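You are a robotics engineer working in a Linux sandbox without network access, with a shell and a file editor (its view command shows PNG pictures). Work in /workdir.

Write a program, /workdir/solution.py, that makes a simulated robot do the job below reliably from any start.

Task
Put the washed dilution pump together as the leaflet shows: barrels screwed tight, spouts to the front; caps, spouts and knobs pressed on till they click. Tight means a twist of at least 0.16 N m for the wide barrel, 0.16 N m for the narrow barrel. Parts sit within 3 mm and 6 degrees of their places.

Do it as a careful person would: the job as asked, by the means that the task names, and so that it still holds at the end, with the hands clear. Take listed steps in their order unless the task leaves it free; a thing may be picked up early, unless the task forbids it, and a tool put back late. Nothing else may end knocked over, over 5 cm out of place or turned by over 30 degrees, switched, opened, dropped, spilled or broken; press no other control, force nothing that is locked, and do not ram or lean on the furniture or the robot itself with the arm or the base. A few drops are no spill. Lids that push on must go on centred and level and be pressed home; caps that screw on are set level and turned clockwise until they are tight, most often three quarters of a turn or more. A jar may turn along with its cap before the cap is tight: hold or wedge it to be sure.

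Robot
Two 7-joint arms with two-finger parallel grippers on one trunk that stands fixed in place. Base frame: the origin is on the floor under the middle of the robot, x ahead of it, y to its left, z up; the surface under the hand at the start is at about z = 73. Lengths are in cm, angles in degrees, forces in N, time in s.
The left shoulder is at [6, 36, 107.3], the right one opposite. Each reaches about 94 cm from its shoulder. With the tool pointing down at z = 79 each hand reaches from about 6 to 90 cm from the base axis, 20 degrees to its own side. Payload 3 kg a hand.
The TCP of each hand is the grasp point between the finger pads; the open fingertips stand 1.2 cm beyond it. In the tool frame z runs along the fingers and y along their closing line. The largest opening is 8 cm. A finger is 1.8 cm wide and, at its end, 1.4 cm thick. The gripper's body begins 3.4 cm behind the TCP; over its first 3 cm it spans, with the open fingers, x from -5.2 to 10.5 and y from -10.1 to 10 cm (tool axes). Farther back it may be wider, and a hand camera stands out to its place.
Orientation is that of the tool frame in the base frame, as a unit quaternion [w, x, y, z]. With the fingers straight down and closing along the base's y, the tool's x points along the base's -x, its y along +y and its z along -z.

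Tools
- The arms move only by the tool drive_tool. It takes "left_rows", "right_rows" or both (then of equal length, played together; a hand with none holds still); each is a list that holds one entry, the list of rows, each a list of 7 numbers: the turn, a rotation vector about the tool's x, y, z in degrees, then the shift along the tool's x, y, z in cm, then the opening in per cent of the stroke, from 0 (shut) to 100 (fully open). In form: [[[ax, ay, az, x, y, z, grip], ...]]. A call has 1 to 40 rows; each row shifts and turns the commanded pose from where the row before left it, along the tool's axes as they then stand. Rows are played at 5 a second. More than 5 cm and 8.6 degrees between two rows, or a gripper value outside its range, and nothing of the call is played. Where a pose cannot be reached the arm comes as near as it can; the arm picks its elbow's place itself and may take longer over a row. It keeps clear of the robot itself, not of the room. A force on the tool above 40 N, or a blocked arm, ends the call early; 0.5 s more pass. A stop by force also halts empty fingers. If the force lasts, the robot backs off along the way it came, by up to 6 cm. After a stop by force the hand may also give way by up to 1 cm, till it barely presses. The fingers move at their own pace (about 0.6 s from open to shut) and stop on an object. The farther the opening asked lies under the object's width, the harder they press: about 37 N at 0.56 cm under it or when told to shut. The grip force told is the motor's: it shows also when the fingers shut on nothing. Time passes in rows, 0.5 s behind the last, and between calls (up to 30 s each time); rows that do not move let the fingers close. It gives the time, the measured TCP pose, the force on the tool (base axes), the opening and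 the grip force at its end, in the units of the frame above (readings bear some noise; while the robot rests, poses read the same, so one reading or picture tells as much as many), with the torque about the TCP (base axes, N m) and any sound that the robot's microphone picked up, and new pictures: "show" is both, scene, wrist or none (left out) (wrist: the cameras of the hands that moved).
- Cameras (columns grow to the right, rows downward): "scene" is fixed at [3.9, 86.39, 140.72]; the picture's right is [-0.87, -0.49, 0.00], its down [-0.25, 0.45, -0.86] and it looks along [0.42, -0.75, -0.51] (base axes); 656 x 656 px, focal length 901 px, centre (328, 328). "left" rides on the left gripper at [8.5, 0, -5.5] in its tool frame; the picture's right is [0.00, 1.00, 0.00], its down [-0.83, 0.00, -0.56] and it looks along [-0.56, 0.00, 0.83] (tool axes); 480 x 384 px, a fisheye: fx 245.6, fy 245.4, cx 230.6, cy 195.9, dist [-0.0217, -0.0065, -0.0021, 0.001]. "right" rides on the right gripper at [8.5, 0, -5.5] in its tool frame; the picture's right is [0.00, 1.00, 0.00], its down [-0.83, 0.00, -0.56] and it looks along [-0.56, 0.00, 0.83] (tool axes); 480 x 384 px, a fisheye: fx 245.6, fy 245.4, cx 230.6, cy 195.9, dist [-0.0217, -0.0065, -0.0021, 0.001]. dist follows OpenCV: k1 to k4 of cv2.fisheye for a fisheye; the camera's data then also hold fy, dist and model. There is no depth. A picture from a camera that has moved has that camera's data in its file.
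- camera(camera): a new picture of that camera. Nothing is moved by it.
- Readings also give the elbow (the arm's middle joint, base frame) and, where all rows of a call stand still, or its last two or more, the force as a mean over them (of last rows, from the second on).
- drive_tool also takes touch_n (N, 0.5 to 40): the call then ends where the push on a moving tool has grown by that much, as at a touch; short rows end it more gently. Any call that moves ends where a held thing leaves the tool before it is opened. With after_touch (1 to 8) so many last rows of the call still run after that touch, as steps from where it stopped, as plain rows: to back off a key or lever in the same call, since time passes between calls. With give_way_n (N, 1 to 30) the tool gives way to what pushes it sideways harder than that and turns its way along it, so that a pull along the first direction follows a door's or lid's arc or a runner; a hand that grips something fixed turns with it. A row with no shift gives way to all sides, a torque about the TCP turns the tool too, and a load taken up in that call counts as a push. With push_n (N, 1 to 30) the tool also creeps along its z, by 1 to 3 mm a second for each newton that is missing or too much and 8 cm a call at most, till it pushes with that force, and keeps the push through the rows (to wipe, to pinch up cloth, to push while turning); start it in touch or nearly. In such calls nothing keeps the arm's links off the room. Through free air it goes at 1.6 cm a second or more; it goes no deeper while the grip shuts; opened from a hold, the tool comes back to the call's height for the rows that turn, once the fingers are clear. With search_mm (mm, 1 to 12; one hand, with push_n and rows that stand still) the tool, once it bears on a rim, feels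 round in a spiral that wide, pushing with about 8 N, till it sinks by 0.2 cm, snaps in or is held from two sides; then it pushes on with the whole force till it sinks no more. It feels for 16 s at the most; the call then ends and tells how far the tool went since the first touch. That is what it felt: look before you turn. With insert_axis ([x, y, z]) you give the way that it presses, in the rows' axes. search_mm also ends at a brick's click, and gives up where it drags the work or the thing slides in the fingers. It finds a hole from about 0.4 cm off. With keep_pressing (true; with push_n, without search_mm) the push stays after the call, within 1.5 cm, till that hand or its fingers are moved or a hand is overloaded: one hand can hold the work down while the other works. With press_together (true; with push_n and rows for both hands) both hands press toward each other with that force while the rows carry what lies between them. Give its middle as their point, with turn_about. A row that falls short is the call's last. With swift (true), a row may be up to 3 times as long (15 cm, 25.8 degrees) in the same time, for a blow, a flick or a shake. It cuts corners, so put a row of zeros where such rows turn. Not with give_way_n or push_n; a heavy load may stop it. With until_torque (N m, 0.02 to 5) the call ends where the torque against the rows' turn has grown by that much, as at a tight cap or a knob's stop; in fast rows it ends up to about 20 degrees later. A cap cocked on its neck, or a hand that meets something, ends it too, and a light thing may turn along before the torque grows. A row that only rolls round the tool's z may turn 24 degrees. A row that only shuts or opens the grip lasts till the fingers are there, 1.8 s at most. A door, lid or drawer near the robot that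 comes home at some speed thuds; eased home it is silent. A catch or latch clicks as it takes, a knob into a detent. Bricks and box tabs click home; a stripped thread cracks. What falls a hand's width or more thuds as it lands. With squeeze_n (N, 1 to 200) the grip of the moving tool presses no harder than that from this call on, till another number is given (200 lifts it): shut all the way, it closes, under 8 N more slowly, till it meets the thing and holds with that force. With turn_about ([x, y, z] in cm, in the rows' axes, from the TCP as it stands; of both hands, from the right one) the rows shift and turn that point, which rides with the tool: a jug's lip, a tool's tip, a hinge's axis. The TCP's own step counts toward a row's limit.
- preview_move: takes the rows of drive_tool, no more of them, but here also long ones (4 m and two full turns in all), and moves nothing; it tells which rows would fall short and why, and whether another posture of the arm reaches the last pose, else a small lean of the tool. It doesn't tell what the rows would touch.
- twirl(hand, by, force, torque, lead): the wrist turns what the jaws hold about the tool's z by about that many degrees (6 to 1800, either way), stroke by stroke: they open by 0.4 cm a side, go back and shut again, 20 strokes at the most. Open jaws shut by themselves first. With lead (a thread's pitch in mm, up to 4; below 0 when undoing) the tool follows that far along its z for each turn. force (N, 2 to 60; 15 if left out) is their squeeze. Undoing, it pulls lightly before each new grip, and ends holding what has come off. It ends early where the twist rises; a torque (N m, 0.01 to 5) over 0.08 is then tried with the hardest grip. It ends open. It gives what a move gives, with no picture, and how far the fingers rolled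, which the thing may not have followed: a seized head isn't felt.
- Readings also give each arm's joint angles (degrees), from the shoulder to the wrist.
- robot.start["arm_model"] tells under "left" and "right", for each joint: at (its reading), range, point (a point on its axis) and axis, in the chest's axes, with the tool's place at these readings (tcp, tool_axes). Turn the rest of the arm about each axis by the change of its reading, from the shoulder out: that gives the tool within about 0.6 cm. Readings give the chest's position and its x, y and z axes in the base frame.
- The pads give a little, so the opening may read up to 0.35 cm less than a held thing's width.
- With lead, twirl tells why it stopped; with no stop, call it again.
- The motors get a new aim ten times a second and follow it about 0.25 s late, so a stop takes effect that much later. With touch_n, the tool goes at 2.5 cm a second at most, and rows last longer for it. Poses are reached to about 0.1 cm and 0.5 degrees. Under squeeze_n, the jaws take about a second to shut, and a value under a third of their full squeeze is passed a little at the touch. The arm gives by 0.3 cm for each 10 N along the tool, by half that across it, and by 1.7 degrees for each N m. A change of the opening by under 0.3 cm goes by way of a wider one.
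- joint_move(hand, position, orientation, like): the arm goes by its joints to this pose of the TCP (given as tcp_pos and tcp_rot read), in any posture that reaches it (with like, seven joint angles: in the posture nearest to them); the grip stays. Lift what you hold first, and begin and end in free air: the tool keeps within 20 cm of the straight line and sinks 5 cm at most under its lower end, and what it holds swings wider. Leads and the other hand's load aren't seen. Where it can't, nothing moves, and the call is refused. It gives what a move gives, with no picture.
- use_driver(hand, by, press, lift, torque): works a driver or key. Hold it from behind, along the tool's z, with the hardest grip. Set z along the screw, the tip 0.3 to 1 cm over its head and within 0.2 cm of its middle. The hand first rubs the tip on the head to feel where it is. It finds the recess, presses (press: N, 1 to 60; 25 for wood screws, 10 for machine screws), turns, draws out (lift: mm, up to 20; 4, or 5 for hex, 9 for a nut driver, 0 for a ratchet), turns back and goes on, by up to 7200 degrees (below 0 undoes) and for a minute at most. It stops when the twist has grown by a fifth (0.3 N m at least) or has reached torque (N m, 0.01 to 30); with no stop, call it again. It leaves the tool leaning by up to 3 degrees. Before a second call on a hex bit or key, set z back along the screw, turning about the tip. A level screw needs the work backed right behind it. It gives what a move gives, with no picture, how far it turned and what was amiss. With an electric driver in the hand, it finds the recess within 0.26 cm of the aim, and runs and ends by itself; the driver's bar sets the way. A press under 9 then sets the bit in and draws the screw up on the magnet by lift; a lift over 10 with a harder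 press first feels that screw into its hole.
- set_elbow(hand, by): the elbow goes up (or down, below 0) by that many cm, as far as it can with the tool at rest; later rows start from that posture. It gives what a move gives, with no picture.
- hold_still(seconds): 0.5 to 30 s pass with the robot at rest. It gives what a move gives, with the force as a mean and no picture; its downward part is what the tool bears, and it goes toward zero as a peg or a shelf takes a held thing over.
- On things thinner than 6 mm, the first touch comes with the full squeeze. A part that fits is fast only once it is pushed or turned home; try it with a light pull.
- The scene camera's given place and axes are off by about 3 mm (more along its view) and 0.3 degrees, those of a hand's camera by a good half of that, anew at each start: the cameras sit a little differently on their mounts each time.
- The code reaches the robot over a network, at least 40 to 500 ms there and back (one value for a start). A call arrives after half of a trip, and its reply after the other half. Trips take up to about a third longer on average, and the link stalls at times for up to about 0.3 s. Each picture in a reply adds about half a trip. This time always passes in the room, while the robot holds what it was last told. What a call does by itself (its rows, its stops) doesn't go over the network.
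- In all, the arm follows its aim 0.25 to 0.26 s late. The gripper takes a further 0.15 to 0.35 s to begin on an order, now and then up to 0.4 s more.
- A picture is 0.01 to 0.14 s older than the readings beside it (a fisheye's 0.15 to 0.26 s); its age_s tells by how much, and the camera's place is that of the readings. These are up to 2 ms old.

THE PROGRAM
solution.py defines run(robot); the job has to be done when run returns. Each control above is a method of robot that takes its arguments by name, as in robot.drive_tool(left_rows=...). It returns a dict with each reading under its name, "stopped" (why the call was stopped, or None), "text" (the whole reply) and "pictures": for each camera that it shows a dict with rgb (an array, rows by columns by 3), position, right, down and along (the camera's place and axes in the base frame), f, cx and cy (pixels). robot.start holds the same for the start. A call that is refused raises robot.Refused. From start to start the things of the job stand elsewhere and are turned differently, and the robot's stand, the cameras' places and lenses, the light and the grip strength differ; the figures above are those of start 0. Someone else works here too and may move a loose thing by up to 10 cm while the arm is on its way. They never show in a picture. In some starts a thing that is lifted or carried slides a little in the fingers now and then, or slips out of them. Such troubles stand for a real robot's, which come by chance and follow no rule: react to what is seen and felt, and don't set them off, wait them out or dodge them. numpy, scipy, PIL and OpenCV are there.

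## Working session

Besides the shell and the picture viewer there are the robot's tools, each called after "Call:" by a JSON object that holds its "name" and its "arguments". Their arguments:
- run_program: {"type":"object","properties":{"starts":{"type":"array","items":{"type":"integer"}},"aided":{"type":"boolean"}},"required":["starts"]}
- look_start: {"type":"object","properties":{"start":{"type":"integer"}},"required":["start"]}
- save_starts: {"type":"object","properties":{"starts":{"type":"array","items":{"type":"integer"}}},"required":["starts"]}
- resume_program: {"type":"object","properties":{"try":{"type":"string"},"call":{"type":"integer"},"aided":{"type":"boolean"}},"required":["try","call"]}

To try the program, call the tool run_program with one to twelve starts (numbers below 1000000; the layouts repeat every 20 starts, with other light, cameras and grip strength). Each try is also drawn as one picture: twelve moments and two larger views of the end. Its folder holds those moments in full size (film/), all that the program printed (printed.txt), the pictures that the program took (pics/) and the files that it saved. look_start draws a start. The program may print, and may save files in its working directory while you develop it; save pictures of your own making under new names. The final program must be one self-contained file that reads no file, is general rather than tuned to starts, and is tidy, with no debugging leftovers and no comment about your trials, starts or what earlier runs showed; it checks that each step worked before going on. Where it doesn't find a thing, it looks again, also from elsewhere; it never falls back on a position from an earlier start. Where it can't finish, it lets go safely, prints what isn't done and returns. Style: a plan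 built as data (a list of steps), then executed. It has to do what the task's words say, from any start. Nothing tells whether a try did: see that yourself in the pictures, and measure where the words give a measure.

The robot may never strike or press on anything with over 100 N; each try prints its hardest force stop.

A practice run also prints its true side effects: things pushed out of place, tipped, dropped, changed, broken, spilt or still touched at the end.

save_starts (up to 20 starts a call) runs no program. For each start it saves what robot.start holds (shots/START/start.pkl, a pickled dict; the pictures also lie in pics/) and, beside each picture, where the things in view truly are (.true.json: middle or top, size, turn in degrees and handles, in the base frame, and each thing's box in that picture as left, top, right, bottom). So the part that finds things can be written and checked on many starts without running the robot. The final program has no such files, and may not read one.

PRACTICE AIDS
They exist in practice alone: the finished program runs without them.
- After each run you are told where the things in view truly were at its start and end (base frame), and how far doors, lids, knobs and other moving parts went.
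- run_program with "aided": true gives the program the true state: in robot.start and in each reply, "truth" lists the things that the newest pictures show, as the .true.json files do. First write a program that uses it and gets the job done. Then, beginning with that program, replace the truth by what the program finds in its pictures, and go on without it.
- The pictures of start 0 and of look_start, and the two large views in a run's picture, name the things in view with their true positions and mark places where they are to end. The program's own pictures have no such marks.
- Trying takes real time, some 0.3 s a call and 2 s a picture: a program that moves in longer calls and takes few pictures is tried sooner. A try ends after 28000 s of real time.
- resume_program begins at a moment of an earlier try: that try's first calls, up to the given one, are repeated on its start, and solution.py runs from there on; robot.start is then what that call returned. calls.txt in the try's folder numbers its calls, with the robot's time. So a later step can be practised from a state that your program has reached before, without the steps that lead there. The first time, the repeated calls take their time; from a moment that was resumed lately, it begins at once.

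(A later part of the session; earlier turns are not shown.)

```bash
cd /workdir; cat src/d_*
```

```text
# ----------------------------------------------------------------------------- finding things

class Sheet:
    """A level raster over part of the table, onto which pictures are laid as if seen from above."""

    def __init__(self, low, high, pitch=0.25):
        self.low, self.pitch = np.asarray(low, float)[:2], pitch
        self.cells = np.ceil(np.asarray(high, float)[:2] - self.low).astype(int)

    def place(self, index):
        return self.low + (np.asarray(index) + 0.5) * self.pitch

    @property
    def places(self):
        return self.place(grid(*[np.arange(round(n / self.pitch)) for n in self.cells]))

    def lay(self, view, image, z, slant=1.7):
        """The image as it falls on the level z, and how much each cell of it is worth."""
        points = grid(*[a + 0.5 + np.arange(n) for a, n in zip(self.low, self.cells)], [z])
        pixels = view.project(points)
        worth = view.sees(points, pixels) * ramp(length(points - view.eye) / (view.eye[2] - z), slant, 1.2)
        fine = [cv2.resize(a.reshape(*self.cells, -1).astype(np.float32), None, fx=1 / self.pitch, fy=1 / self.pitch)
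                for a in (pixels, worth)]
        return cv2.remap(image, fine[0], None, cv2.INTER_LINEAR, borderMode=cv2.BORDER_REPLICATE), fine[1]

    def blend(self, views, image_of, z, response=lambda laid: laid):
        total, weight = 0.0, 0.0
        for view in views:
            laid, worth = self.lay(view, image_of(view), z)
            total, weight = total + response(laid) * worth, weight + worth
        return total, weight

    def peaks(self, score, apart, count):
        size = 2 * round(apart / self.pitch) + 1
        index = np.argwhere((score == cv2.dilate(score, np.ones((size, size), np.uint8))) & (score > 0))
        index = index[np.argsort(-score[tuple(index.T)])[:count]]
        return [(float(score[tuple(i)]), self.place(i)) for i in index]

    def rectangles(self, views, paint, size, z, count):
        """The likeliest poses of a rectangle of paint that lies on the level z."""
        total, weight = self.blend(views, lambda view: view.paint(paint), z, lambda laid: np.array(gradients(blur(laid, 1.3))))
        slope = total[::-1] / (weight + 0.3)
        slope /= np.sqrt(np.sum(slope ** 2, 0) + 0.03 ** 2)
        half = np.array([*size, 0]) / 2
        sides = [(side * half * out + t * along, -side * out) for out, along in ((X, Y), (Y, X)) for side in (1, -1)
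                 for t in steps_between(-half @ along, half @ along, length(half) / 12)]
        found = []
        for rot in turn(Z, np.arange(0, 180, 3)):
            score = self.correlate(slope, *np.moveaxis(np.array(sides) @ rot.T, 1, 0))
            found += [(s, pose_of((*at, z), rot)) for s, at in self.peaks(score, 5, count)]
        return distinct(found, 5)[:count]

    def correlate(self, layers, offsets, weights):
        """For each cell, the weighted mean of the layers at these offsets from it."""
        pad = int(length(offsets).max() / self.pitch) + 2
        padded, score = np.pad(layers, ((0, 0), (pad, pad), (pad, pad))), np.zeros(layers.shape[1:], np.float32)
        for (i, j), parts in zip(pad + np.rint(offsets[:, :2] / self.pitch).astype(int), weights):
            for part, window in zip(parts, padded[:, i:i + score.shape[0], j:j + score.shape[1]]):
                cv2.scaleAdd(window, part, score, score)
        return score / len(offsets)

    def blobs(self, views, paint, radius, z, count):
        """The likeliest places of a round patch of paint, or of a glint, on the level z."""
        def patch(laid):
            sigma = radius / self.pitch
            return np.tanh(2.5 * (blur(laid, 0.55 * sigma) - blur(laid, 1.4 * sigma)))

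        def glint(laid):
            soft = blur(laid, 1.0)
            xx, yy, xy = (cv2.Sobel(soft, -1, *order) / 4 for order in ((2, 0), (0, 2), (1, 1)))
            round_top = -(xx + yy) / 2 - np.hypot((xx - yy) / 2, xy)
            return cv2.dilate(np.tanh(25 * round_top.clip(0)), np.ones((3, 3), np.uint8))

        total, weight = self.blend(views, lambda view: view.paint("white" if paint == "glint" else paint), z,
                                   glint if paint == "glint" else patch)
        return self.peaks(blur(total / (weight + 0.7), 0.8), max(radius, 0.75), count)


def distinct(found, apart):
    """Scored poses, best first, without those that lie close to a better one."""
    kept = []
    for score, pose in sorted(found, key=lambda item: -item[0]):
        if all(length(pose[:3, 3] - other[:3, 3]) > apart for _, other in kept):
            kept.append((score, pose))
    return kept


def best_views(views, point, count=5):
    return sorted((view for view in views if view.sees(point)), key=lambda view: length(view.eye - point))[:count]


def scan(shape, poses, shifts, views):
    """Slides each pose over the shifts and gives its best place, with how well the edges agree there."""
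    found = []
    for pose in poses:
        middle, total, count = carry(pose, shape.middle), np.zeros(len(shifts)), 0.0
        for view in views:
            points, pixels, normals, slope, paints = view.trace(shape, pose, coarse=2.0)
            seen = view.sees(points, pixels)
            if seen.sum() > 4:
                offsets = (view.project(middle + shifts) - view.project(middle)).astype(np.float32)
                sigma = 1.0 if length(slope).mean() < 11 else 1.8
                weight = np.where(paints[seen] == "", 0.6, 1.0) / len(points)
                total += view.agreement(pixels[seen].astype(np.float32) + offsets[:, None], normals[seen], paints[seen], sigma) @ weight
                count += weight.sum()
        found.append((total.max() / max(count, 0.3), shifted(pose, shifts[total.argmax()])))
    return sorted(found, key=lambda item: -item[0])


def shine(view, shape, pose):
    """From 0 to 1: does a ball there show a glint on a plain body?"""
    middle = carry(pose, shape.middle)
    disc = grid(*[np.linspace(-0.8, 0.8, 17)] * 2, [0])
    disc = disc[length(disc) < 0.81] @ swing(Z, unit(view.eye - middle)).T * shape.height / 2
    light = sample(view.paint("white"), view.project(middle + disc))
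    return ramp(light.max() - np.percentile(light, 60), 0.1, 0.4)


def likeness(shape, pose, views):
    """How closely the silhouette of a small thing of one paint runs along that paint's border, and covers it."""
    middle, both, either, snug = carry(pose, shape.middle), 0, 0, [0.0]
    disc = grid(*[np.linspace(-1, 1, 41)] * 2, [0])
    disc = disc[length(disc) < 1] * (shape.reach + 0.3)
    for view in views:
        points, pixels, normals, _, paints = view.trace(shape, pose)
        border = view.sees(points, pixels) & (paints != "")
        if border.sum() > 4:
            offset, weight = view.nearest_edges(pixels[border], normals[border], paints[border], 3)
            snug += list(weight * np.exp(-0.5 * (offset / 0.8) ** 2))
            points = middle + disc @ swing(Z, unit(view.eye - middle)).T
            covered = np.isfinite(shape.meet(carry(inverse(pose), view.eye), unit(points - view.eye) @ pose[:3, :3]))
            painted = sample(view.paint(shape.paint), view.project(points)) > 0.6
            both, either = both + np.sum(covered & painted), either + np.sum(covered | painted)
    return np.mean(snug) + 2 * both / max(either, 1)


def bright_sheet(poses, views):
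    """For each pose of the leaflet, from -1 to 1: is it brighter just inside its outline than just outside?"""
    rim = np.array([(0, y, 0) for y in range(-20, 21, 4)] + [(0, y, z) for y in (-21, 21) for z in range(1, 29, 4)], float)
    inward = np.where(rim[:, 2:] == 0, Z, -np.sign(rim[:, 1:2]) * Y)
    total = count = 1e-6
    for view in views:
        points = [carry(poses @ LEAFLET.pieces[0].at, rim + side * inward) for side in (1.2, -1.2)]
        pixels = [view.project(p) for p in points]
        inner, outer = (sample(blur(view.paint("white"), 1.5), p) for p in pixels)
        seen = view.sees(points[0], pixels[0]) & view.sees(points[1], pixels[1])
        total, count = total + np.sum(seen * np.tanh(2 * (inner - outer)), 1), count + seen.sum(1)
    return total / np.maximum(count, 60)


def proven(kind, found, views, count):
    """The best of some scored guesses, fitted and scored anew."""
    poses = []
    for _, pose in sorted(found, key=lambda item: -item[0])[:count]:
        near = best_views(views, carry(pose, kind.shape.middle))
        if near:
            pose = fit(kind.shape, pose, near, (0.3, 0.3, 0.3, 5, 5, 10), windows=(3, 2, 1.5))
            poses.append((kind.proof(pose, near), pose))
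    return poses


def hunt(kind, sheet, views, floor, lies, allowed, floor_at, clues=40):
    """Scored poses of a kind of part that rests, in one of the given ways, on about this floor within the sheet."""
    paint, radius, _ = kind.mark
    lifts = np.array([0, 0.4, 0.8, 1.3])
    across = np.linspace(-1, 1, 2 * int(4 * radius + 2) + 1) * (radius + 0.5)
    found = []
    for lie in lies:
        attitudes = kind.attitudes(lie)
        level = carry(kind.resting(attitudes[0], (floor + 0.4) * Z), kind.mark[2] * Z)[2]
        spots = [[spot for spot in (np.array([*place, z]) for _, place in sheet.blobs(views, paint, radius, z, 150)) if allowed(spot)]
                 for z in ((level, level + 1.4) if kind.shape is BAR else (level,))]
        if kind.shape is BAR:
            pairs = [(j, a, b) for holes in spots for j, b in enumerate(holes) for a in holes[:j] if abs(length(a - b) - 9) < 0.5]
            guesses = [[pose_of((a + b) / 2 - 1.2 * Z, turn(Z, heading(a - b)))] for _, a, b in sorted(pairs, key=lambda pair: pair[0])]
        else:
            guesses = [[kind.resting(rot, np.array([*spot[:2], floor_at(spot)])) for rot in attitudes]
                       for spot in spots[0][:max(4, clues // len(attitudes))]]
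        for poses in guesses[:4 * clues]:
            near = best_views(views, carry(poses[0], kind.shape.middle), 4)
            found += scan(kind.shape, poses, grid(across, across, lifts), near)[:1]
    return proven(kind, found, views, 14 if kind.is_ball else 6)


class Sighting:
    """Tries many poses of one shape at once against those edges of some views that known things don't account for."""
    ROUNDS = (2.5, 400, 16), (2.5, 200, 16), (1.7, 120, 24), (1.7, 60, 24), (1.0, 30, 40), (1.0, 15, 40)   # blur, poses, tries

    def __init__(self, kind, views, known, screens):
        self.kind, self.views, self.fields = kind, views, {}
        for view in views:
            explained = silhouette(view, screens)
            for shape, pose in known:
                points, pixels, *_ = view.trace(shape, pose, 0.25)
                for pixel in np.rint(pixels[view.sees(points, pixels)]).astype(int).tolist():
                    cv2.circle(explained, pixel, 2, 1.0, -1)
            edges = np.float32(view.thin_edges(kind.shape.paint or "white") * (1 - 0.7 * explained)[..., None])
            for sigma in {sigma for sigma, _, _ in self.ROUNDS}:
                pairs = 2.5 * sigma * blur(edges, sigma).reshape(*edges.shape[:2], 2, 2)
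                self.fields[view, sigma] = (pairs / np.maximum(length(pairs), 1)[..., None]).reshape(edges.shape)

    def score(self, poses, sigma=1.0):
        """From -1 to 1: how well the edges bear out each pose. Edges of each direction count about alike."""
        shape = self.kind.shape
        directions, sizes, points, across, painted = shape.sketches
        total = count = np.zeros(len(poses))
        for view in self.views:
            local = inverse(view.pose) @ poses
            nearest = directions.query(unit(inverse(local)[:, :3, 3] - shape.middle))[1]
            rots, origins = np.float32(np.swapaxes(local[:, :3, :3], 1, 2)), np.float32(local[:, None, :3, 3])
            spots, out = points[nearest] @ rots + origins, across[nearest] @ rots
            far, pixels = length(spots), view.camera.project(spots)
            nx, ny = (out[..., k] - out[..., 2] * spots[..., k] / (far + spots[..., 2]) for k in (0, 1))
            cosine, sine = nx * nx - ny * ny, 2 * nx * ny
            a, b, c, d = np.moveaxis(sample(self.fields[view, sigma], pixels), -1, 0)
            agree = np.where(painted[nearest] & (shape is not SPOUT), c * nx + d * ny, a * cosine + b * sine)
            weight = 1 / np.maximum(1 + 1.5 * sum(part * part.mean(1, keepdims=True) for part in (cosine, sine)), 0.45)
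            weight *= (far < view.depth_at(pixels)) / weight.sum(1, keepdims=True)
            total = total + sizes[nearest] * np.sum(agree * weight, 1)
            count = count + np.maximum(sizes[nearest] * np.maximum(weight.sum(1), 0.7), 0.7)
        return total / count

    def climb(self, poses, cost):
        """Lets many rough poses climb onto the edges, dropping the poorer ones on the way. Gives the best first."""
        def worth(poses):
            return np.concatenate([self.score(some, sigma) - cost(some) for some in np.array_split(poses, len(poses) // 2000 + 1)])

        if not len(poses):
            return poses
        shape, random = self.kind.shape, np.random.default_rng(0)
        tags = shape.middle + shape.reach * np.array([0 * Z, Z] + [X] * (self.kind.spins != ROUND))
        for sigma, count, tries in self.ROUNDS:
            poses = poses[np.argsort(-worth(poses))[:8 * count]]
            unlike = np.unique(np.rint(carry(poses, tags).reshape(len(poses), -1) / 0.6), axis=0, return_index=True)[1]
            poses = poses[np.sort(unlike)[:count]]
            size = 0.12 * sigma * random.random((len(poses), tries, 1)) * (np.arange(tries) > 0)[:, None]
            pivots = shape.skin[random.integers(len(shape.skin), size=size.shape[:2])]
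            rots = turn(size * random.normal(size=pivots.shape) * 60 / max(shape.half.max(), 1))
            trials = poses[:, None] @ pose_of(pivots + size * random.normal(size=pivots.shape), rots) @ pose_of(-pivots)
            scores = worth(trials.reshape(-1, 4, 4)).reshape(len(poses), tries)
            poses = trials[np.arange(len(poses)), scores.argmax(1)]
        return poses[np.argsort(-scores.max(1))]


def open_ground(view, mats):
    """The pixels that show plain stretches of table or mat, and those of blue cloth: nothing stands before them."""
    light = view.rgb.mean(2)
    beyond_hand = cv2.resize(view.depth, light.shape[::-1], interpolation=cv2.INTER_NEAREST) > 100
    detail = length(view.rgb - blur(view.rgb, 2.0)) / (blur(light, 3.0) + 15)
    labels, _ = ndimage.label(ndimage.binary_opening((blur(detail, 1.0) < 0.07) & beyond_hand, np.ones((3, 3))))
    size, light_of, mat_of, blue_of = (np.bincount(labels.ravel(), image.ravel()) for image in (
        np.ones_like(light), light, silhouette(view, mats), view.paint("blue")))
    dark = light_of < 2.0 * np.percentile(light[beyond_hand], 15) * size
    cloth = blue_of > np.maximum(0.8 * size, 900)
    ground = (size > 250) & (dark | (mat_of > 0.9 * size)) & ~cloth
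    return [ndimage.binary_dilation(which[labels] & (labels > 0), iterations=2) for which in (ground, cloth)]


def silhouette(view, solids):
    """The pixels that known things cover."""
    mask = np.zeros(view.pixels.shape[:2], np.uint8)
    for shape, pose in solids:
        for piece in shape.pieces:
            points = carry(pose @ piece.at, piece.skin(1.0))
            if view.sees(points).any():
                cv2.fillConvexPoly(mask, cv2.convexHull(np.rint(view.project(points)).astype(np.int32)), 1)
    return cv2.dilate(mask, np.ones((7, 7), np.uint8)).astype(np.float32)


def carve(sheet, views, solids, mats, table):
    """How high unknown things stand over each cell: up to there, the views find no open ground behind it."""
    votes = {}
    for view in views:
        known = silhouette(view, solids)
        ground, cloth = open_ground(view, mats)
        votes[view] = [np.float32((1 - known) * (1 - 4 * free) - 0.3 * known) for free in (ground, ground | cloth)]
    heights = evidence = best = np.float32(0)
    for z in np.concatenate([np.arange(0.5, 6, 0.5), np.arange(6, 30)]):
        for view in views:
            laid, worth = sheet.lay(view, votes[view][int(z > 2)], table + z, slant=4)
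            evidence = evidence + laid * worth
        evidence = evidence - 0.7
        heights, best = np.where(evidence > best, z, heights), np.maximum(evidence, best)
    return table + heights
```

```bash
cd /workdir; cat src/e_* src/g_*
```

```text
# ----------------------------------------------------------------------------- the parts

WIDEST = 7.8
ROUND = tuple(range(0, 360, 15))
DOWN = np.diag([-1.0, 1.0, -1.0])
FROM_ABOVE = (0, 15, -15, 30, -30, 45, -45, 60, -60)
FROM_BELOW = (75, -75, 90, -90, 105, -105, 120, -120, 135, -135, 150, -150, 165, -165, 180)


@dataclass(eq=False)
class Grip:
    """A way to hold a part: the tool's pose in the part's frame, the width there, and the line that the pads meet."""
    tool: np.ndarray
    width: float
    line: np.ndarray
    cost: float
    spins: tuple = ()       # the part's turns about its z that it serves, if not all those of its kind

    @property
    def opening(self):
        return min(self.width + 1.3, WIDEST)


def grips(width, low, high, height, pitches=FROM_ABOVE, cost=0.0, sides=(0,), x=0.0):
    line = np.linspace((x, 0, low), (x, 0, high), 7)
    return [Grip(pose_of((x, 0, height), turn(Z, side) @ DOWN @ turn(Y, pitch)), width, line, cost + min(abs(pitch), 90) / 15)
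            for side in sides for pitch in pitches]


def pinches(shape, pose):
    """Grips with a level closing line, from any side, on a part that lies so: good enough to fetch it into the open."""
    points = carry(pose, np.concatenate([carry(piece.at, piece.skin(0.25)) for piece in shape.pieces]))
    centre = points[length(points - points.mean(0)).argmin()] if shape.reach > 3.5 else points.mean(0)
    found = []
    for yaw in ROUND:
        upright = pose_of((*centre[:2], max(centre[2], points[:, 2].min() + 1.3)), turn(Z, yaw) @ DOWN)
        local = carry(inverse(upright), points)
        local = local[(np.abs(local[:, 0]) < 0.9) & (np.abs(local[:, 2] - 0.2) < 0.95)]
        if len(local):
            a, b = (local[np.abs(local[:, 1] - side) < 0.06].mean(0) for side in (local[:, 1].min(), local[:, 1].max()))
            if angle_between(b - a, Y) < 25:
                contact = inverse(pose) @ upright @ pose_of((a + b) / 2)
                found += [Grip(contact @ pose_of(rot=turn(Y, pitch)), np.ptp(local[:, 1]), contact[None, :3, 3], 6 + abs(pitch) / 15, (0,))
                          for pitch in (0, 15, -15, 30, 45)]
    return found


@dataclass(eq=False)
class Kind:
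    """What is known of a kind of part. Its frame stands on its foot, with z up as it sits in the pump."""
    name: str
    shape: Shape
    mark: tuple             # paint, radius and height of the patch by which it is spotted
    grips: list
    lies: tuple = ()        # rotation vectors of the ways it can come to rest, other than upright
    spins: tuple = ROUND    # turns about its z that make no difference to it

    @property
    def is_ball(self):
        return isinstance(self.shape.pieces[0], Ball)

    @property
    def is_stubby(self):
        """Small and round, with a hole in one end only."""
        return self.shape.reach < 1.7 and not self.is_ball

    @property
    def is_long(self):
        return self.shape.height > 5

    def resting(self, rot, place):
        """Its pose when it rests, turned so, with its patch over a place on the floor."""
        below = (rot @ (self.mark[2] * Z)) * (1, 1, 0) + (self.shape.skin @ rot[2]).min() * Z
        return pose_of(place - below, rot)

    def attitudes(self, lie):
        rot = turn(lie)
        if self.spins == ROUND and abs(rot[2, 2]) > 0.999:
            return rot[None]
        return turn(Z, np.arange(0, 360, 30 if self.shape.reach < 3.5 else 12)) @ rot

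    def clues(self):
        """Patches by which it is spotted however it lies: their paint, their radius, and its poses about each."""
        paint, radius, height = self.mark
        if self.shape is SPOUT:
            return [(paint, radius, spread(any_turn(14, range(0, 360, 18)), [height * Z])),
                    ("white", 0.3, spread(all_yaws(turn(self.lies), 10), [(0, 0, 4), *SPOUT_BENDS[1:5], (2.1, 0, 6.3), *SPOUT_BENDS[5:7]]))]
        if self.shape is BAR:
            rots = [turn(Y, pitch) @ turn(X, roll) for roll in (0, 30, 55, 90, -55, -30) for pitch in (0, 9, -9)]
            return [(paint, radius, spread(all_yaws(rots, 4), [(4.5, 0, height)])),
                    (paint, 0.9, spread(all_yaws(rots[::3], 5), grid(np.arange(0.6, 7, 1.2), [0], [0.4])))]
        poses = spread(any_turn(7 if self.is_long else 18), [height * Z])
        if radius > 1.1:
            offsets = grid(*[0.6 * np.arange(-4, 5)] * 2, [0])
            rots = np.concatenate([self.attitudes(lie)[::1 if lie[1] > 30 else 3] for lie in (0 * Z, *self.lies)])
            aside = pose_of(offsets[length(offsets) < radius + 0.3])[:, None] @ spread(rots, [height * Z])
            poses = np.concatenate([poses, aside.reshape(-1, 4, 4)])
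        return [(paint, radius, poses)]

    def squared(self, pose):
        """The same pose, as far as the part's symmetry allows with z up and with its y axis level."""
        if self.shape is BAR and tilt_of(pose) > 90:
            return pose @ pose_of(BAR.height * Z, turn(X, 180))
        if self.is_ball:
            return pose_of(carry(pose, self.shape.middle) - self.shape.middle)
        if self.spins != ROUND:
            return pose
        return pose_of(pose[:3, 3], turn(Z, heading(pose[:3, 2])) @ turn(Y, tilt_of(pose)))

    def topples_to(self, tilt):
        """The tilt at which it comes to rest when it is let go at this tilt."""
        heights = -self.shape.lowest(pose_of(rot=turn(Y, np.arange(0, 181, 2))) @ pose_of(-self.shape.skin.mean(0)))
        index = round(min(tilt, 180) / 2)
        while True:
            first = max(index - 2, 0)
            lowest = first + heights[first:index + 3].argmin()
            if lowest == index:
                return 2 * index
            index = lowest

    def proof(self, pose, views):
        """How well the pictures bear out that such a part is there."""
        score = match(self.shape, pose, views, 0.2 if self.shape is BAR else 0.6)
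        if self.is_ball:
            score += 0.5 * np.median([shine(view, self.shape, pose) for view in views]) - 0.35
        return score


def tipped(*degrees):
    return tuple(angle * Y for angle in degrees)


def ball_kind(name, radius):
    return Kind(name, Shape([Ball(radius)], pitch=radius / 6), ("glint", 0.3, 1.7 * radius),
                grips(2 * radius, radius, radius, radius + 0.45))


def cage_kind(paint, skirt, flange, lies):
    return Kind(f"{paint} cage", cage_shape(skirt, flange, paint), (paint, flange, 1.5),
                grips(1.2, 1.6, 2.7, 3.05) + grips(2 * flange, 1.2, 1.5, 1.75, FROM_ABOVE + FROM_BELOW[:4], cost=3)
                + grips(2 * flange, 1.2, 1.5, 1.35, FROM_BELOW, cost=3), lies)


def barrel_kind(name, paint, collar, radius):
    return Kind(name, barrel_shape(collar, radius, paint), (paint, min(collar, 2.0), 1.3),
                grips(2 * radius, 5.5, 8.5, 7.5) + grips(2 * collar, 0, 1.7, 0.85, FROM_BELOW), tipped(18, 92, 180))


def plunger_kind(name, radius, lying):
    return Kind(name, plunger_shape(radius), ("white", radius, 1.4),
                grips(0.9, 5.5, 7.5, 7.35, FROM_ABOVE + FROM_BELOW[:4])
                + grips(0.9, 2.5, 4.0, 3.2, FROM_BELOW[:8]), tipped(18, lying))


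def cap_kind(paint, radius):
    return Kind(f"{paint} cap", cap_shape(radius, paint), (paint, radius, 1.0),
                grips(2 * radius, 0, 1.3, 1.3) + grips(2 * radius, 0, 1.3, 0.65, FROM_BELOW), tipped(18, 90, 180))


def spout_grips():
    """At the bend; else by the nut from the side, or on the level stretch with the hand rolled about it."""
    level = np.linspace((1.5, 0, 6.3), (2.7, 0, 6.3), 3)
    rolled = [Grip(pose_of((2.1, 0, 6.3), turn(X, roll) @ turn(Z, side) @ DOWN @ turn(Y, pitch)), 0.5, level, 6 + abs(roll) / 15)
              for side in (0, 180) for roll in (0, 20, -20, 35, -35, 50, -50) for pitch in (0, 20, -20, 40, -40)]
    return (grips(0.5, 4.2, 6.0, 5.9, FROM_ABOVE + (8, -8, 22, -22), sides=(0, 180), x=0.3) + rolled
            + grips(1.46, 1.15, 3.0, 2.7, (45, -45, 60, -60, 75, -75, 90, -90), cost=3, sides=(90, 270, 120, 240, 60, 300)))


def bar_grips():
    """Across it, best at its middle; failing that, with the hand rolled about it, or by the faces of one end."""
    square = [grip for x in range(-5, 6) for grip in grips(2.4, 0, 0.8, 1.0, FROM_ABOVE[:4], cost=0.8 * abs(x), x=x)]
    rolled = [replace(grip, tool=turned(grip.tool, turn(X, roll), 0.4 * Z), width=2.5, cost=grip.cost + 10)
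              for grip in square[::4] for roll in (14, -14)]
    flat = [Grip(pose_of((x, 0, 0.4), turn(X, roll) @ DOWN @ turn(Y, pitch)) @ pose_of(-0.5 * Z), 0.8, np.array([(x, 0, 0.4)]), 8)
            for x in (-6.2, 6.2) for roll in (90, -90) for pitch in FROM_ABOVE[:5]]
    return square + rolled + flat


LARGE_BALL, SMALL_BALL = ball_kind("large ball", 0.9), ball_kind("small ball", 0.6)
BLUE_CAGE = cage_kind("blue", 0.88, 1.55, tipped(18, 58, 128, 180))
ORANGE_CAGE = cage_kind("orange", 0.58, 1.05, tipped(68, 108, 180))
WIDE_BARREL = barrel_kind("wide barrel", "blue", 2.7, 2.42)
NARROW_BARREL = barrel_kind("narrow barrel", "orange", 1.8, 1.45)
WIDE_PLUNGER, NARROW_PLUNGER = plunger_kind("wide plunger", 2.0, 102), plunger_kind("narrow plunger", 1.15, 96)
BLUE_CAP, ORANGE_CAP = cap_kind("blue", 2.7), cap_kind("orange", 1.8)
SPOUT_KIND = Kind("spout", SPOUT, ("dark", 0.75, 2.0), spout_grips(), (90 * X, -90 * X), spins=(0,))
BAR_KIND = Kind("handle bar", BAR, ("dark", 0.4, 0.8), bar_grips(), spins=(0, 180))
KNOB_KIND = Kind("knob", KNOB, ("red", 1.0, 1.3), grips(2.1, 1.0, 1.7, 1.7, FROM_ABOVE + FROM_BELOW), tipped(83, 140, 180))


@dataclass(eq=False)
class Part:
    kind: Kind
    pose: np.ndarray = None         # None while it is held or lost
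    last_seen: np.ndarray = None
    fitted: bool = False
    dropped: bool = False
    searches: int = 0
    misses: list = field(default_factory=list)      # tool poses from which it was not got

    @property
    def middle(self):
        return carry(self.pose, self.kind.shape.middle)

    def unseen_end(self, views):
        """A stubby part's ends are told apart by the hole; gives the way its upper end faces, if no view looks at that."""
        end = self.pose[:3, 2] * np.sign(self.pose[2, 2])
        return end if self.kind.is_stubby and all(angle_between(view.eye - self.middle, end) > 55 for view in views) else None


# ----------------------------------------------------------------------------- what stands on the table

TABLE = 73.0
WORK_AREA = (22, -56), (100, 58)
CLEAR, FAINT = 0.44, 0.32       # how well pictures bear out a part that is taken on sight, and one that is looked at again


class World:
    """The pump's base, the mats, the parts, and the heights of everything else."""

    def __init__(self, plan):
        self.plan, self.parts = plan, [Part(step.kind) for step in plan]
        self.base, self.table, self.mats, self.leaflet = None, TABLE, [], None
        self.ground = Sheet((20, -62), (108, 62), 0.5)
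        self.heights, self.clutter = None, np.zeros((0, 3))
        self.mirages = []           # places at which a kind of part was looked for in vain

    def solids(self, without=()):
        return [(BASE, self.base)] + [(part.kind.shape, part.pose) for part in self.parts
                                      if part.pose is not None and part not in without]

    def obstacles(self, without=(), bold=0):
        """Points on everything that stands on the table. The map of unknown things errs large; bold trims it."""
        clutter = self.clutter
        if bold:
            clutter = self.surface(ndimage.grey_erosion(np.where(self.heights > self.table + 3.5, self.heights, self.table), bold))
        points = np.concatenate([clutter - 0.4 * Z] + [carry(pose, shape.skin) for shape, pose in self.solids(without)])
        return points[points[:, 2] > self.table + 0.3]

    def floor(self, points, margin=0.0):
        level = np.full(points.shape[:-1], self.table)
        for _, pose in self.mats:
            level[(np.abs(carry(inverse(pose), points)[..., :2]) < np.array([9, 15]) + margin).all(-1)] = self.table + 0.8
        return level

    def over_floor(self, shape, poses, margin=0.3):
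        points = carry(poses, shape.skin)
        return (points[..., 2] - self.floor(points, margin)).min(-1)

    def vacant(self, points, depth=0.0):
        """Whether these points lie outside all known things."""
        points = np.atleast_2d(points)
        return all(shape.distance(carry(inverse(pose), points)).min() > -depth for shape, pose in self.solids()
                   if length(points[0] - carry(pose, shape.middle)) < shape.reach + 10)

    def find_base(self, views):
        found = []
        for _, plate in Sheet(*WORK_AREA).rectangles(views, "white", (13, 21.8), TABLE + 1.4, 2):
            for side in (0, 180):
                near = best_views(views, plate[:3, 3], 6)
                pose = fit(BASE, plate @ pose_of(-1.4 * Z, turn(Z, side)), near, LEVEL)
                found.append((match(BASE, pose, near), pose))
        score, pose = max(found, key=lambda item: item[0], default=(0, None))
        if score < 0.42:
            raise Trouble("the pump's base is not to be seen")
        self.move_base(pose)

    def find_mats(self, views):
        self.mats = [(MAT, fit(MAT, shifted(top, -0.8 * Z), views, LEVEL, windows=(4, 2, 1.5)))
                     for score, top in Sheet(*WORK_AREA).rectangles(views, "white", (18, 30), self.table + 0.8, 2) if score > 0.7]

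    def calibrate(self, views):
        """Finds the base's place and how the cameras sit on their mounts, together."""
        start = shifted(self.base, (TABLE - self.base[2, 3]) * Z)
        self.move_base(fit(BASE, start, views, (2, 2, 0.05, 0.01, 0.01, 10), calibrate=True))
        self.table = self.base[2, 3]

    def move_base(self, pose):
        for part in self.parts:
            if part.fitted:
                part.pose = pose @ inverse(self.base) @ part.pose
        self.base = pose

    def follow_base(self, views):
        """Checks that the base is where it was, or near; it is loose on the table."""
        pose = fit(BASE, self.base, views, (0.5, 0.5, 0.01, 0.01, 0.01, 3), windows=(7, 5, 3, 2, 1.5))
        score = match(BASE, pose, views)
        if score > 0.25 and score > match(BASE, self.base, views) + 0.08:
            self.move_base(pose)
        return score > 0.25

    def seated(self, step, view):
        """Whether the view shows the step's part in its place."""
        pose = fit(step.kind.shape, self.base @ step.home, [view], (0.08, 0.08, 0.08, 1, 1, 2), windows=(3, 2, 1.5))
        return step.kind.proof(pose, [view]) > step.clearness

    def open_steps(self, kind, point, within):
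        """The steps yet to be done with this kind of part whose place lies under or over the point."""
        taken = [part.middle for part in self.parts if part.fitted and part.kind is kind]
        middles = {step: carry(self.base @ step.home, kind.shape.middle) for step in self.plan if step.kind is kind}
        return [step for step, middle in middles.items()
                if length((middle - point)[:2]) < within and all(length(middle - other) > 1 for other in taken)]

    def is_home(self, step, part):
        return length(part.middle - carry(self.base @ step.home, part.kind.shape.middle)) < 0.35 and tilt_of(part.pose) < 8

    def candidates(self, kind, sheet, views, lies, raised=0.0):
        def allowed(spot):
            return self.may_lie(kind, spot, -0.25) and not (kind.is_ball and self.buried(spot))

        found = hunt(kind, sheet, views, self.table + raised, lies, allowed, lambda spot: self.floor(spot[None], -1.0)[0] + raised)
        return sorted((item for item in found if self.plausible(kind, item[1])), key=lambda item: -item[0])

    def may_lie(self, kind, spot, depth):
        return (length(spot - self.base[:3, 3]) < 62 and self.vacant(spot, depth)
                and (self.leaflet is None or not self.under_leaflet(spot)[2])
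                and not any(k is kind and length(spot - at) < 2 for k, at in self.mirages))

    def support(self, points):
        """The highest level on which a thing at these points could rest."""
        over_base = (np.abs(carry(inverse(self.base), points)[:, :2]) < (6.5, 10)).all(1)
        cells = ((points[:, :2] - self.ground.low) / self.ground.pitch).astype(int).clip(0, np.array(self.heights.shape) - 1)
        return np.max([self.floor(points, 1), self.table + 5 * over_base, self.heights[tuple(cells.T)].clip(None, self.table + 2.5)], 0)

    def unrest(self, kind, poses):
        """A cost for poses that sink into the floor, float over it, or would have to lean on something."""
        corners = carry(poses, kind.shape.corners)
        gap = (corners[..., 2] - self.floor(corners, -0.3)).min(-1)
        leaning = np.abs(wrap(2 * tilt_of(poses))) / 2
        return 0.3 * (-gap - 0.1).clip(0) + 0.06 * ramp(gap, 0.2, 0.5) + 0.05 * ramp(np.minimum(leaning, 80 - leaning), 5, 12) * kind.is_long

    def rummage(self, kind, sheet, views):
        """Rough poses of a part that lies or leans in any way: turned every way about each likely patch."""
        found = [np.zeros((0, 4, 4))]
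        for paint, radius, poses in kind.clues:
            heights = -kind.shape.lowest(poses)
            for z in self.table + np.arange(heights.min(), 12, 0.6):
                spots = np.array([(*place, z) for _, place in sheet.blobs(views, paint, radius, z, 150)]).reshape(-1, 3)
                resting = ((z - heights > self.floor(spots, -1)[:, None] - 0.45)
                           & (z - heights < self.support(spots)[:, None] + 1.2) & (heights < 5))
                likely = (shifted(poses[which], spot) for spot, which in zip(spots, resting) if which.any() and self.may_lie(kind, spot, 0.2))
                found += itertools.islice(likely, np.clip(20000 // len(poses), 8, 60))
        return np.concatenate(found)

    def buried(self, point):
        tall = self.clutter[self.clutter[:, 2] > self.table + 5]
        return np.sum(length(tall[:, :2] - point[:2]) < 0.8) > 1

    def plausible(self, kind, pose):
        """A loose part neither sinks into anything nor floats, unless it has entered its place."""
        foot = carry(inverse(self.base), kind.squared(pose)[:3, 3])
        if any(length(foot[:2] - step.place) < 0.6 and step.seat - 0.6 < foot[2] < step.mouth and tilt_of(kind.squared(pose)) < 20
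               for step in self.open_steps(kind, pose[:3, 3], 3)):
            return True
        skin, middle = carry(pose, kind.shape.skin), carry(pose, kind.shape.middle)
        on_base = BASE.distance(carry(inverse(self.base), skin)).min() < 0.6
        others = np.concatenate([carry(at, np.vstack([shape.skin, shape.middle])) for shape, at in self.solids()])
        return (self.table - 0.7 < skin[:, 2].min() and (on_base or skin[:, 2].min() < self.table + 2.6)
                and self.vacant(skin, depth=0.4) and self.vacant(middle) and kind.shape.gaps(pose[None], others, 0)[0] > -0.4)

    def put(self, part, pose):
        """Notes where a part is, and strikes what had been mapped there as something unknown."""
        part.pose = part.kind.squared(pose)
        part.last_seen = part.middle
        if self.heights is not None:
            tops = np.column_stack([self.ground.places, self.heights.ravel()])
            covered = part.kind.shape.distance(carry(inverse(part.pose), tops)) < 1.5
            self.set_heights(np.where(covered.reshape(self.heights.shape), self.table, self.heights))

    def refit(self, kind, pose, views, spread=1.0):
        """Fits a loose part to the views, without letting it sink into what it rests on."""
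        pose = fit(kind.shape, pose, views, spread * np.array([0.5, 0.5, 0.5, 10, 10, 20]))
        gap = self.over_floor(kind.shape, pose, -0.5)
        if gap < -0.1 or kind.is_ball and gap < 0.35:
            pose = fit(kind.shape, shifted(pose, -gap * Z), views, (0.3, 0.3, 0.005, 3, 3, 5), windows=(3, 2, 1.5))
        return pose

    def sheet_round(self, part, span):
        extent = span + max(0.0, part.kind.shape.reach - 2.5)
        return Sheet(part.last_seen - extent, part.last_seen + extent, 0.125 if extent < 7 else 0.25)

    def likeliest(self, found, centre):
        return max(found, key=lambda item: item[0] - 0.004 * length(item[1][:2, 3] - centre[:2]), default=(0, None))

    def recognise(self, part, views, span, guess=None):
        """Finds the part, however it lies, in close views of the place where it was last seen. Gives how clearly it shows."""
        part.pose, kind = None, part.kind
        guesses = [self.base @ step.home for step in self.open_steps(kind, part.last_seen, 1.5)] + [guess] * (guess is not None)
        if kind.is_ball:
            return self.recognise_ball(part, views, span, guesses)
        sighting = Sighting(kind, views, self.solids() + self.mats, [(LEAFLET, self.leaflet)] * (self.leaflet is not None))
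        unrest, found = functools.partial(self.unrest, kind), []
        for extent in (0, 5, span):
            if extent:
                guesses = sighting.climb(self.rummage(kind, self.sheet_round(part, extent), views), unrest)[:8]
            else:
                guesses += [pose for _, pose in self.candidates(kind, self.sheet_round(part, 4), views, [0 * Z])[:3]]
            for pose in (self.refit(kind, pose, views, 0.6 if extent else 1.0) for pose in guesses):
                score = sighting.score(pose[None])[0]
                if self.plausible(kind, pose):
                    found.append((max(score, kind.proof(pose, views) - 0.2) - unrest(pose), pose))
                elif part.dropped:
                    found.append((score - unrest(pose) - 0.1, pose))
            score, pose = self.likeliest(found, part.last_seen)
            if score > CLEAR + 0.1 * part.dropped:
                break
        if score < FAINT:
            return 0.0
        self.put(part, self.likeliest_attitude(sighting, pose) if kind.shape.reach < 3.5 else pose)
        return score

    def likeliest_attitude(self, sighting, pose):
        """For a small part that looks nearly alike from all sides: the attitude, in about the same place, that fits best."""
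        def about_middle(rots):
            return shifted(spread(rots, [shape.middle]), carry(pose, shape.middle))

        kind, shape, views = sighting.kind, sighting.kind.shape, sighting.views
        lies = [0 * Z, *kind.lies]
        guesses = [pose, *about_middle(np.concatenate([pose[None, :3, :3] @ turn(Y, 180), *map(kind.attitudes, lies)])),
                   *sighting.climb(about_middle(any_turn(18)), functools.partial(self.unrest, kind))[:6]]
        poses = np.array([fit(shape, guess, views, (0.3, 0.3, 0.3, 3, 3, 10), windows=(3, 2, 1.5)) for guess in guesses])
        leaning = ramp(np.abs(tilt_of(poses)[:, None] - length(np.array(lies))).min(1), 5, 12)
        looks = [likeness(shape, pose, views) + (0 if kind.is_stubby else 2 * match(shape, pose, views)) for pose in poses]
        return poses[(looks + sighting.score(poses) - self.unrest(kind, poses) - 0.1 * leaning).argmax()]

    def recognise_ball(self, part, views, span, guesses):
        """The balls look much alike; where the other one is found instead, the two change roles."""
        centre, twins = part.last_seen, [p for p in self.parts if p.kind.is_ball and (p is part or not p.fitted)]
        found = [(pose, part) for pose in guesses]
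        for extent in (4, span):
            near_base = extent > 4 and BASE.distance(carry(inverse(self.base), centre[None]))[0] < extent
            for ball, raised in itertools.product(twins, (0.0, 5.0)[:1 + int(near_base)]):
                found += [(pose, ball) for _, pose in self.candidates(ball.kind, self.sheet_round(part, extent), views, [0 * Z], raised)[:4]]
            fitted = [(self.refit(ball.kind, pose, views), ball) for pose, ball in found]
            score, pose, *ball = self.likeliest([(ball.kind.proof(pose, views), pose, ball) for pose, ball in fitted
                                                 if self.plausible(ball.kind, pose)], centre)
            if score > 0.36:
                if ball[0] is not part and ball[0].pose is not None:
                    part.last_seen = ball[0].last_seen
                self.put(ball[0], pose)
                if ball[0] is part:
                    return score
                found = []
        return 0.0

    def assign(self, kinds, sheet, views, least, upright=False):
        """Gives the lost parts of these kinds the best places that the pictures show, surest first."""
        lost = [part for part in self.parts if part.pose is None and part.kind in kinds]
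        found = [(score, kind, pose) for kind in dict.fromkeys(part.kind for part in lost)
                 for score, pose in self.candidates(kind, sheet, views, [0 * Z] if upright else [0 * Z, *kind.lies])]
        for score, kind, pose in sorted(found, key=lambda item: -item[0]):
            part = next((part for part in lost if part.kind is kind and part.pose is None), None)
            if part and score > least and self.plausible(kind, pose):
                self.put(part, pose)

    def survey(self, views):
        """Finds the base and all parts whose place is not known in views of the whole table."""
        if self.base is None:
            self.find_base(views)
            self.calibrate(views)
            self.find_mats(views)
            self.find_leaflet(views)
        elif not self.follow_base(best_views(views, self.base[:3, 3], 6)):
            self.find_base(views)
        sheet, kinds = Sheet(*WORK_AREA), [part.kind for part in self.parts if not part.kind.is_ball]
        self.assign(kinds, sheet, views, 0.43, upright=True)
        self.assign(kinds, sheet, views, 0.3)
        self.map_clutter(views)
        for kind in (LARGE_BALL, SMALL_BALL):
            self.assign([kind], sheet, views, 0.05)

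    def find_leaflet(self, views):
        """The leaflet's foot lies on the border of something tall, and it faces the pump."""
        tall = ndimage.binary_opening(carve(self.ground, views, self.solids(), self.mats, self.table) > self.table + 8, iterations=8)
        border = (ndimage.binary_dilation(tall) & ~ndimage.binary_erosion(tall, iterations=5, border_value=1))[::3, ::3]
        feet = np.insert(self.ground.place(3 * np.argwhere(border)), 2, self.table, 1)
        feet = feet[np.abs(feet[:, 1]) < 42]
        yaws = heading(feet - self.base[:3, 3])[:, None] + np.arange(-40, 41, 4)
        guesses = pose_of(feet[:, None], turn(Z, yaws)).reshape(-1, 4, 4)
        likely = distinct([(score, pose) for score, pose in zip(bright_sheet(guesses, views), guesses) if score > 0.2], 3)
        poses = []
        for _, guess in likely[:4]:
            slid = fit(LEAFLET, guess, views, LEVEL, windows=(10, 7, 5)) @ pose_of(np.outer(np.arange(-16, 16.1, 0.5), Y))
            poses.append(fit(LEAFLET, slid[bright_sheet(slid, views).argmax()], views, LEVEL, windows=(7, 5, 3, 2)))
        self.leaflet = max([(0.5, None)] + [(match(LEAFLET, pose, views), pose) for pose in poses], key=lambda item: item[0])[1]

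    def under_leaflet(self, points, margin=0.0):
        """For each point: how far it lies behind the leaflet's foot and to its side, and whether the leaflet hides it."""
        x, y, _ = np.moveaxis(carry(inverse(self.leaflet), points), -1, 0)
        return x, np.abs(y), (np.abs(y) < 21 + margin * (1 + x / 4)) & (x > -margin) & (x < 20)

    def map_clutter(self, views):
        heights = carve(self.ground, views, self.solids(), self.mats, self.table)
        places = np.column_stack([self.ground.places, heights.ravel()])
        if self.leaflet is not None:
            behind, aside, hidden = self.under_leaflet(places, 2.5)
            places[hidden, 2] = self.table + ((aside < 21.5) * ((behind + 0.5) * 1.73).clip(0, 26.6))[hidden]
        known = np.concatenate([carry(pose, shape.skin) for shape, pose in self.solids()])
        shaded = (self.floor(places, 1.5) > self.table) | (cKDTree(known[:, :2]).query(places[:, :2])[0] < 2.5)
        places[places[:, 2] < self.table + np.where(shaded, 5, 0.8), 2] = self.table
        heights = places[:, 2].reshape(heights.shape)
        self.set_heights(np.where(shaded.reshape(heights.shape), ndimage.grey_opening(heights, 7), ndimage.grey_opening(heights, 2)))

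    def set_heights(self, heights):
        if self.heights is None or np.abs(heights - self.heights).max() > 0.2:
            self.heights = heights
            self.clutter = self.surface(cv2.dilate(heights, np.ones((2, 2), np.uint8), anchor=(0, 0))[::2, ::2], 2)

    def surface(self, tops, step=1):
        """Points on the tops and flanks of a height map, whose cells span so many cells of the ground's raster."""
        feet = cv2.erode(tops, np.ones((3, 3), np.uint8))
        return np.array([(*self.ground.place(step * (cell + 0.5) - 0.5), z) for cell in np.argwhere(tops > self.table + 0.5)
                         for z in np.arange(tops[tuple(cell)], feet[tuple(cell)] - 0.1, -1.5)]).reshape(-1, 3)

    def free_spots(self):
        """Places on the bare table, with the free room round each."""
        places = np.column_stack([self.ground.places, self.heights.ravel()])
        taken = ((places[:, 2] > self.table + 0.3) | (self.floor(places) > self.table)).reshape(self.heights.shape)
        for shape, pose in self.solids():
            cells = ((carry(pose, shape.skin)[:, :2] - self.ground.low) / self.ground.pitch).astype(int)
            taken[tuple(cells.clip(0, np.array(taken.shape) - 1).T)] = True
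        taken[:16] = True
        room = ndimage.distance_transform_edt(~taken) * self.ground.pitch
        return places.reshape(*room.shape, 3)[::4, ::4].reshape(-1, 3), room[::4, ::4].ravel()
```

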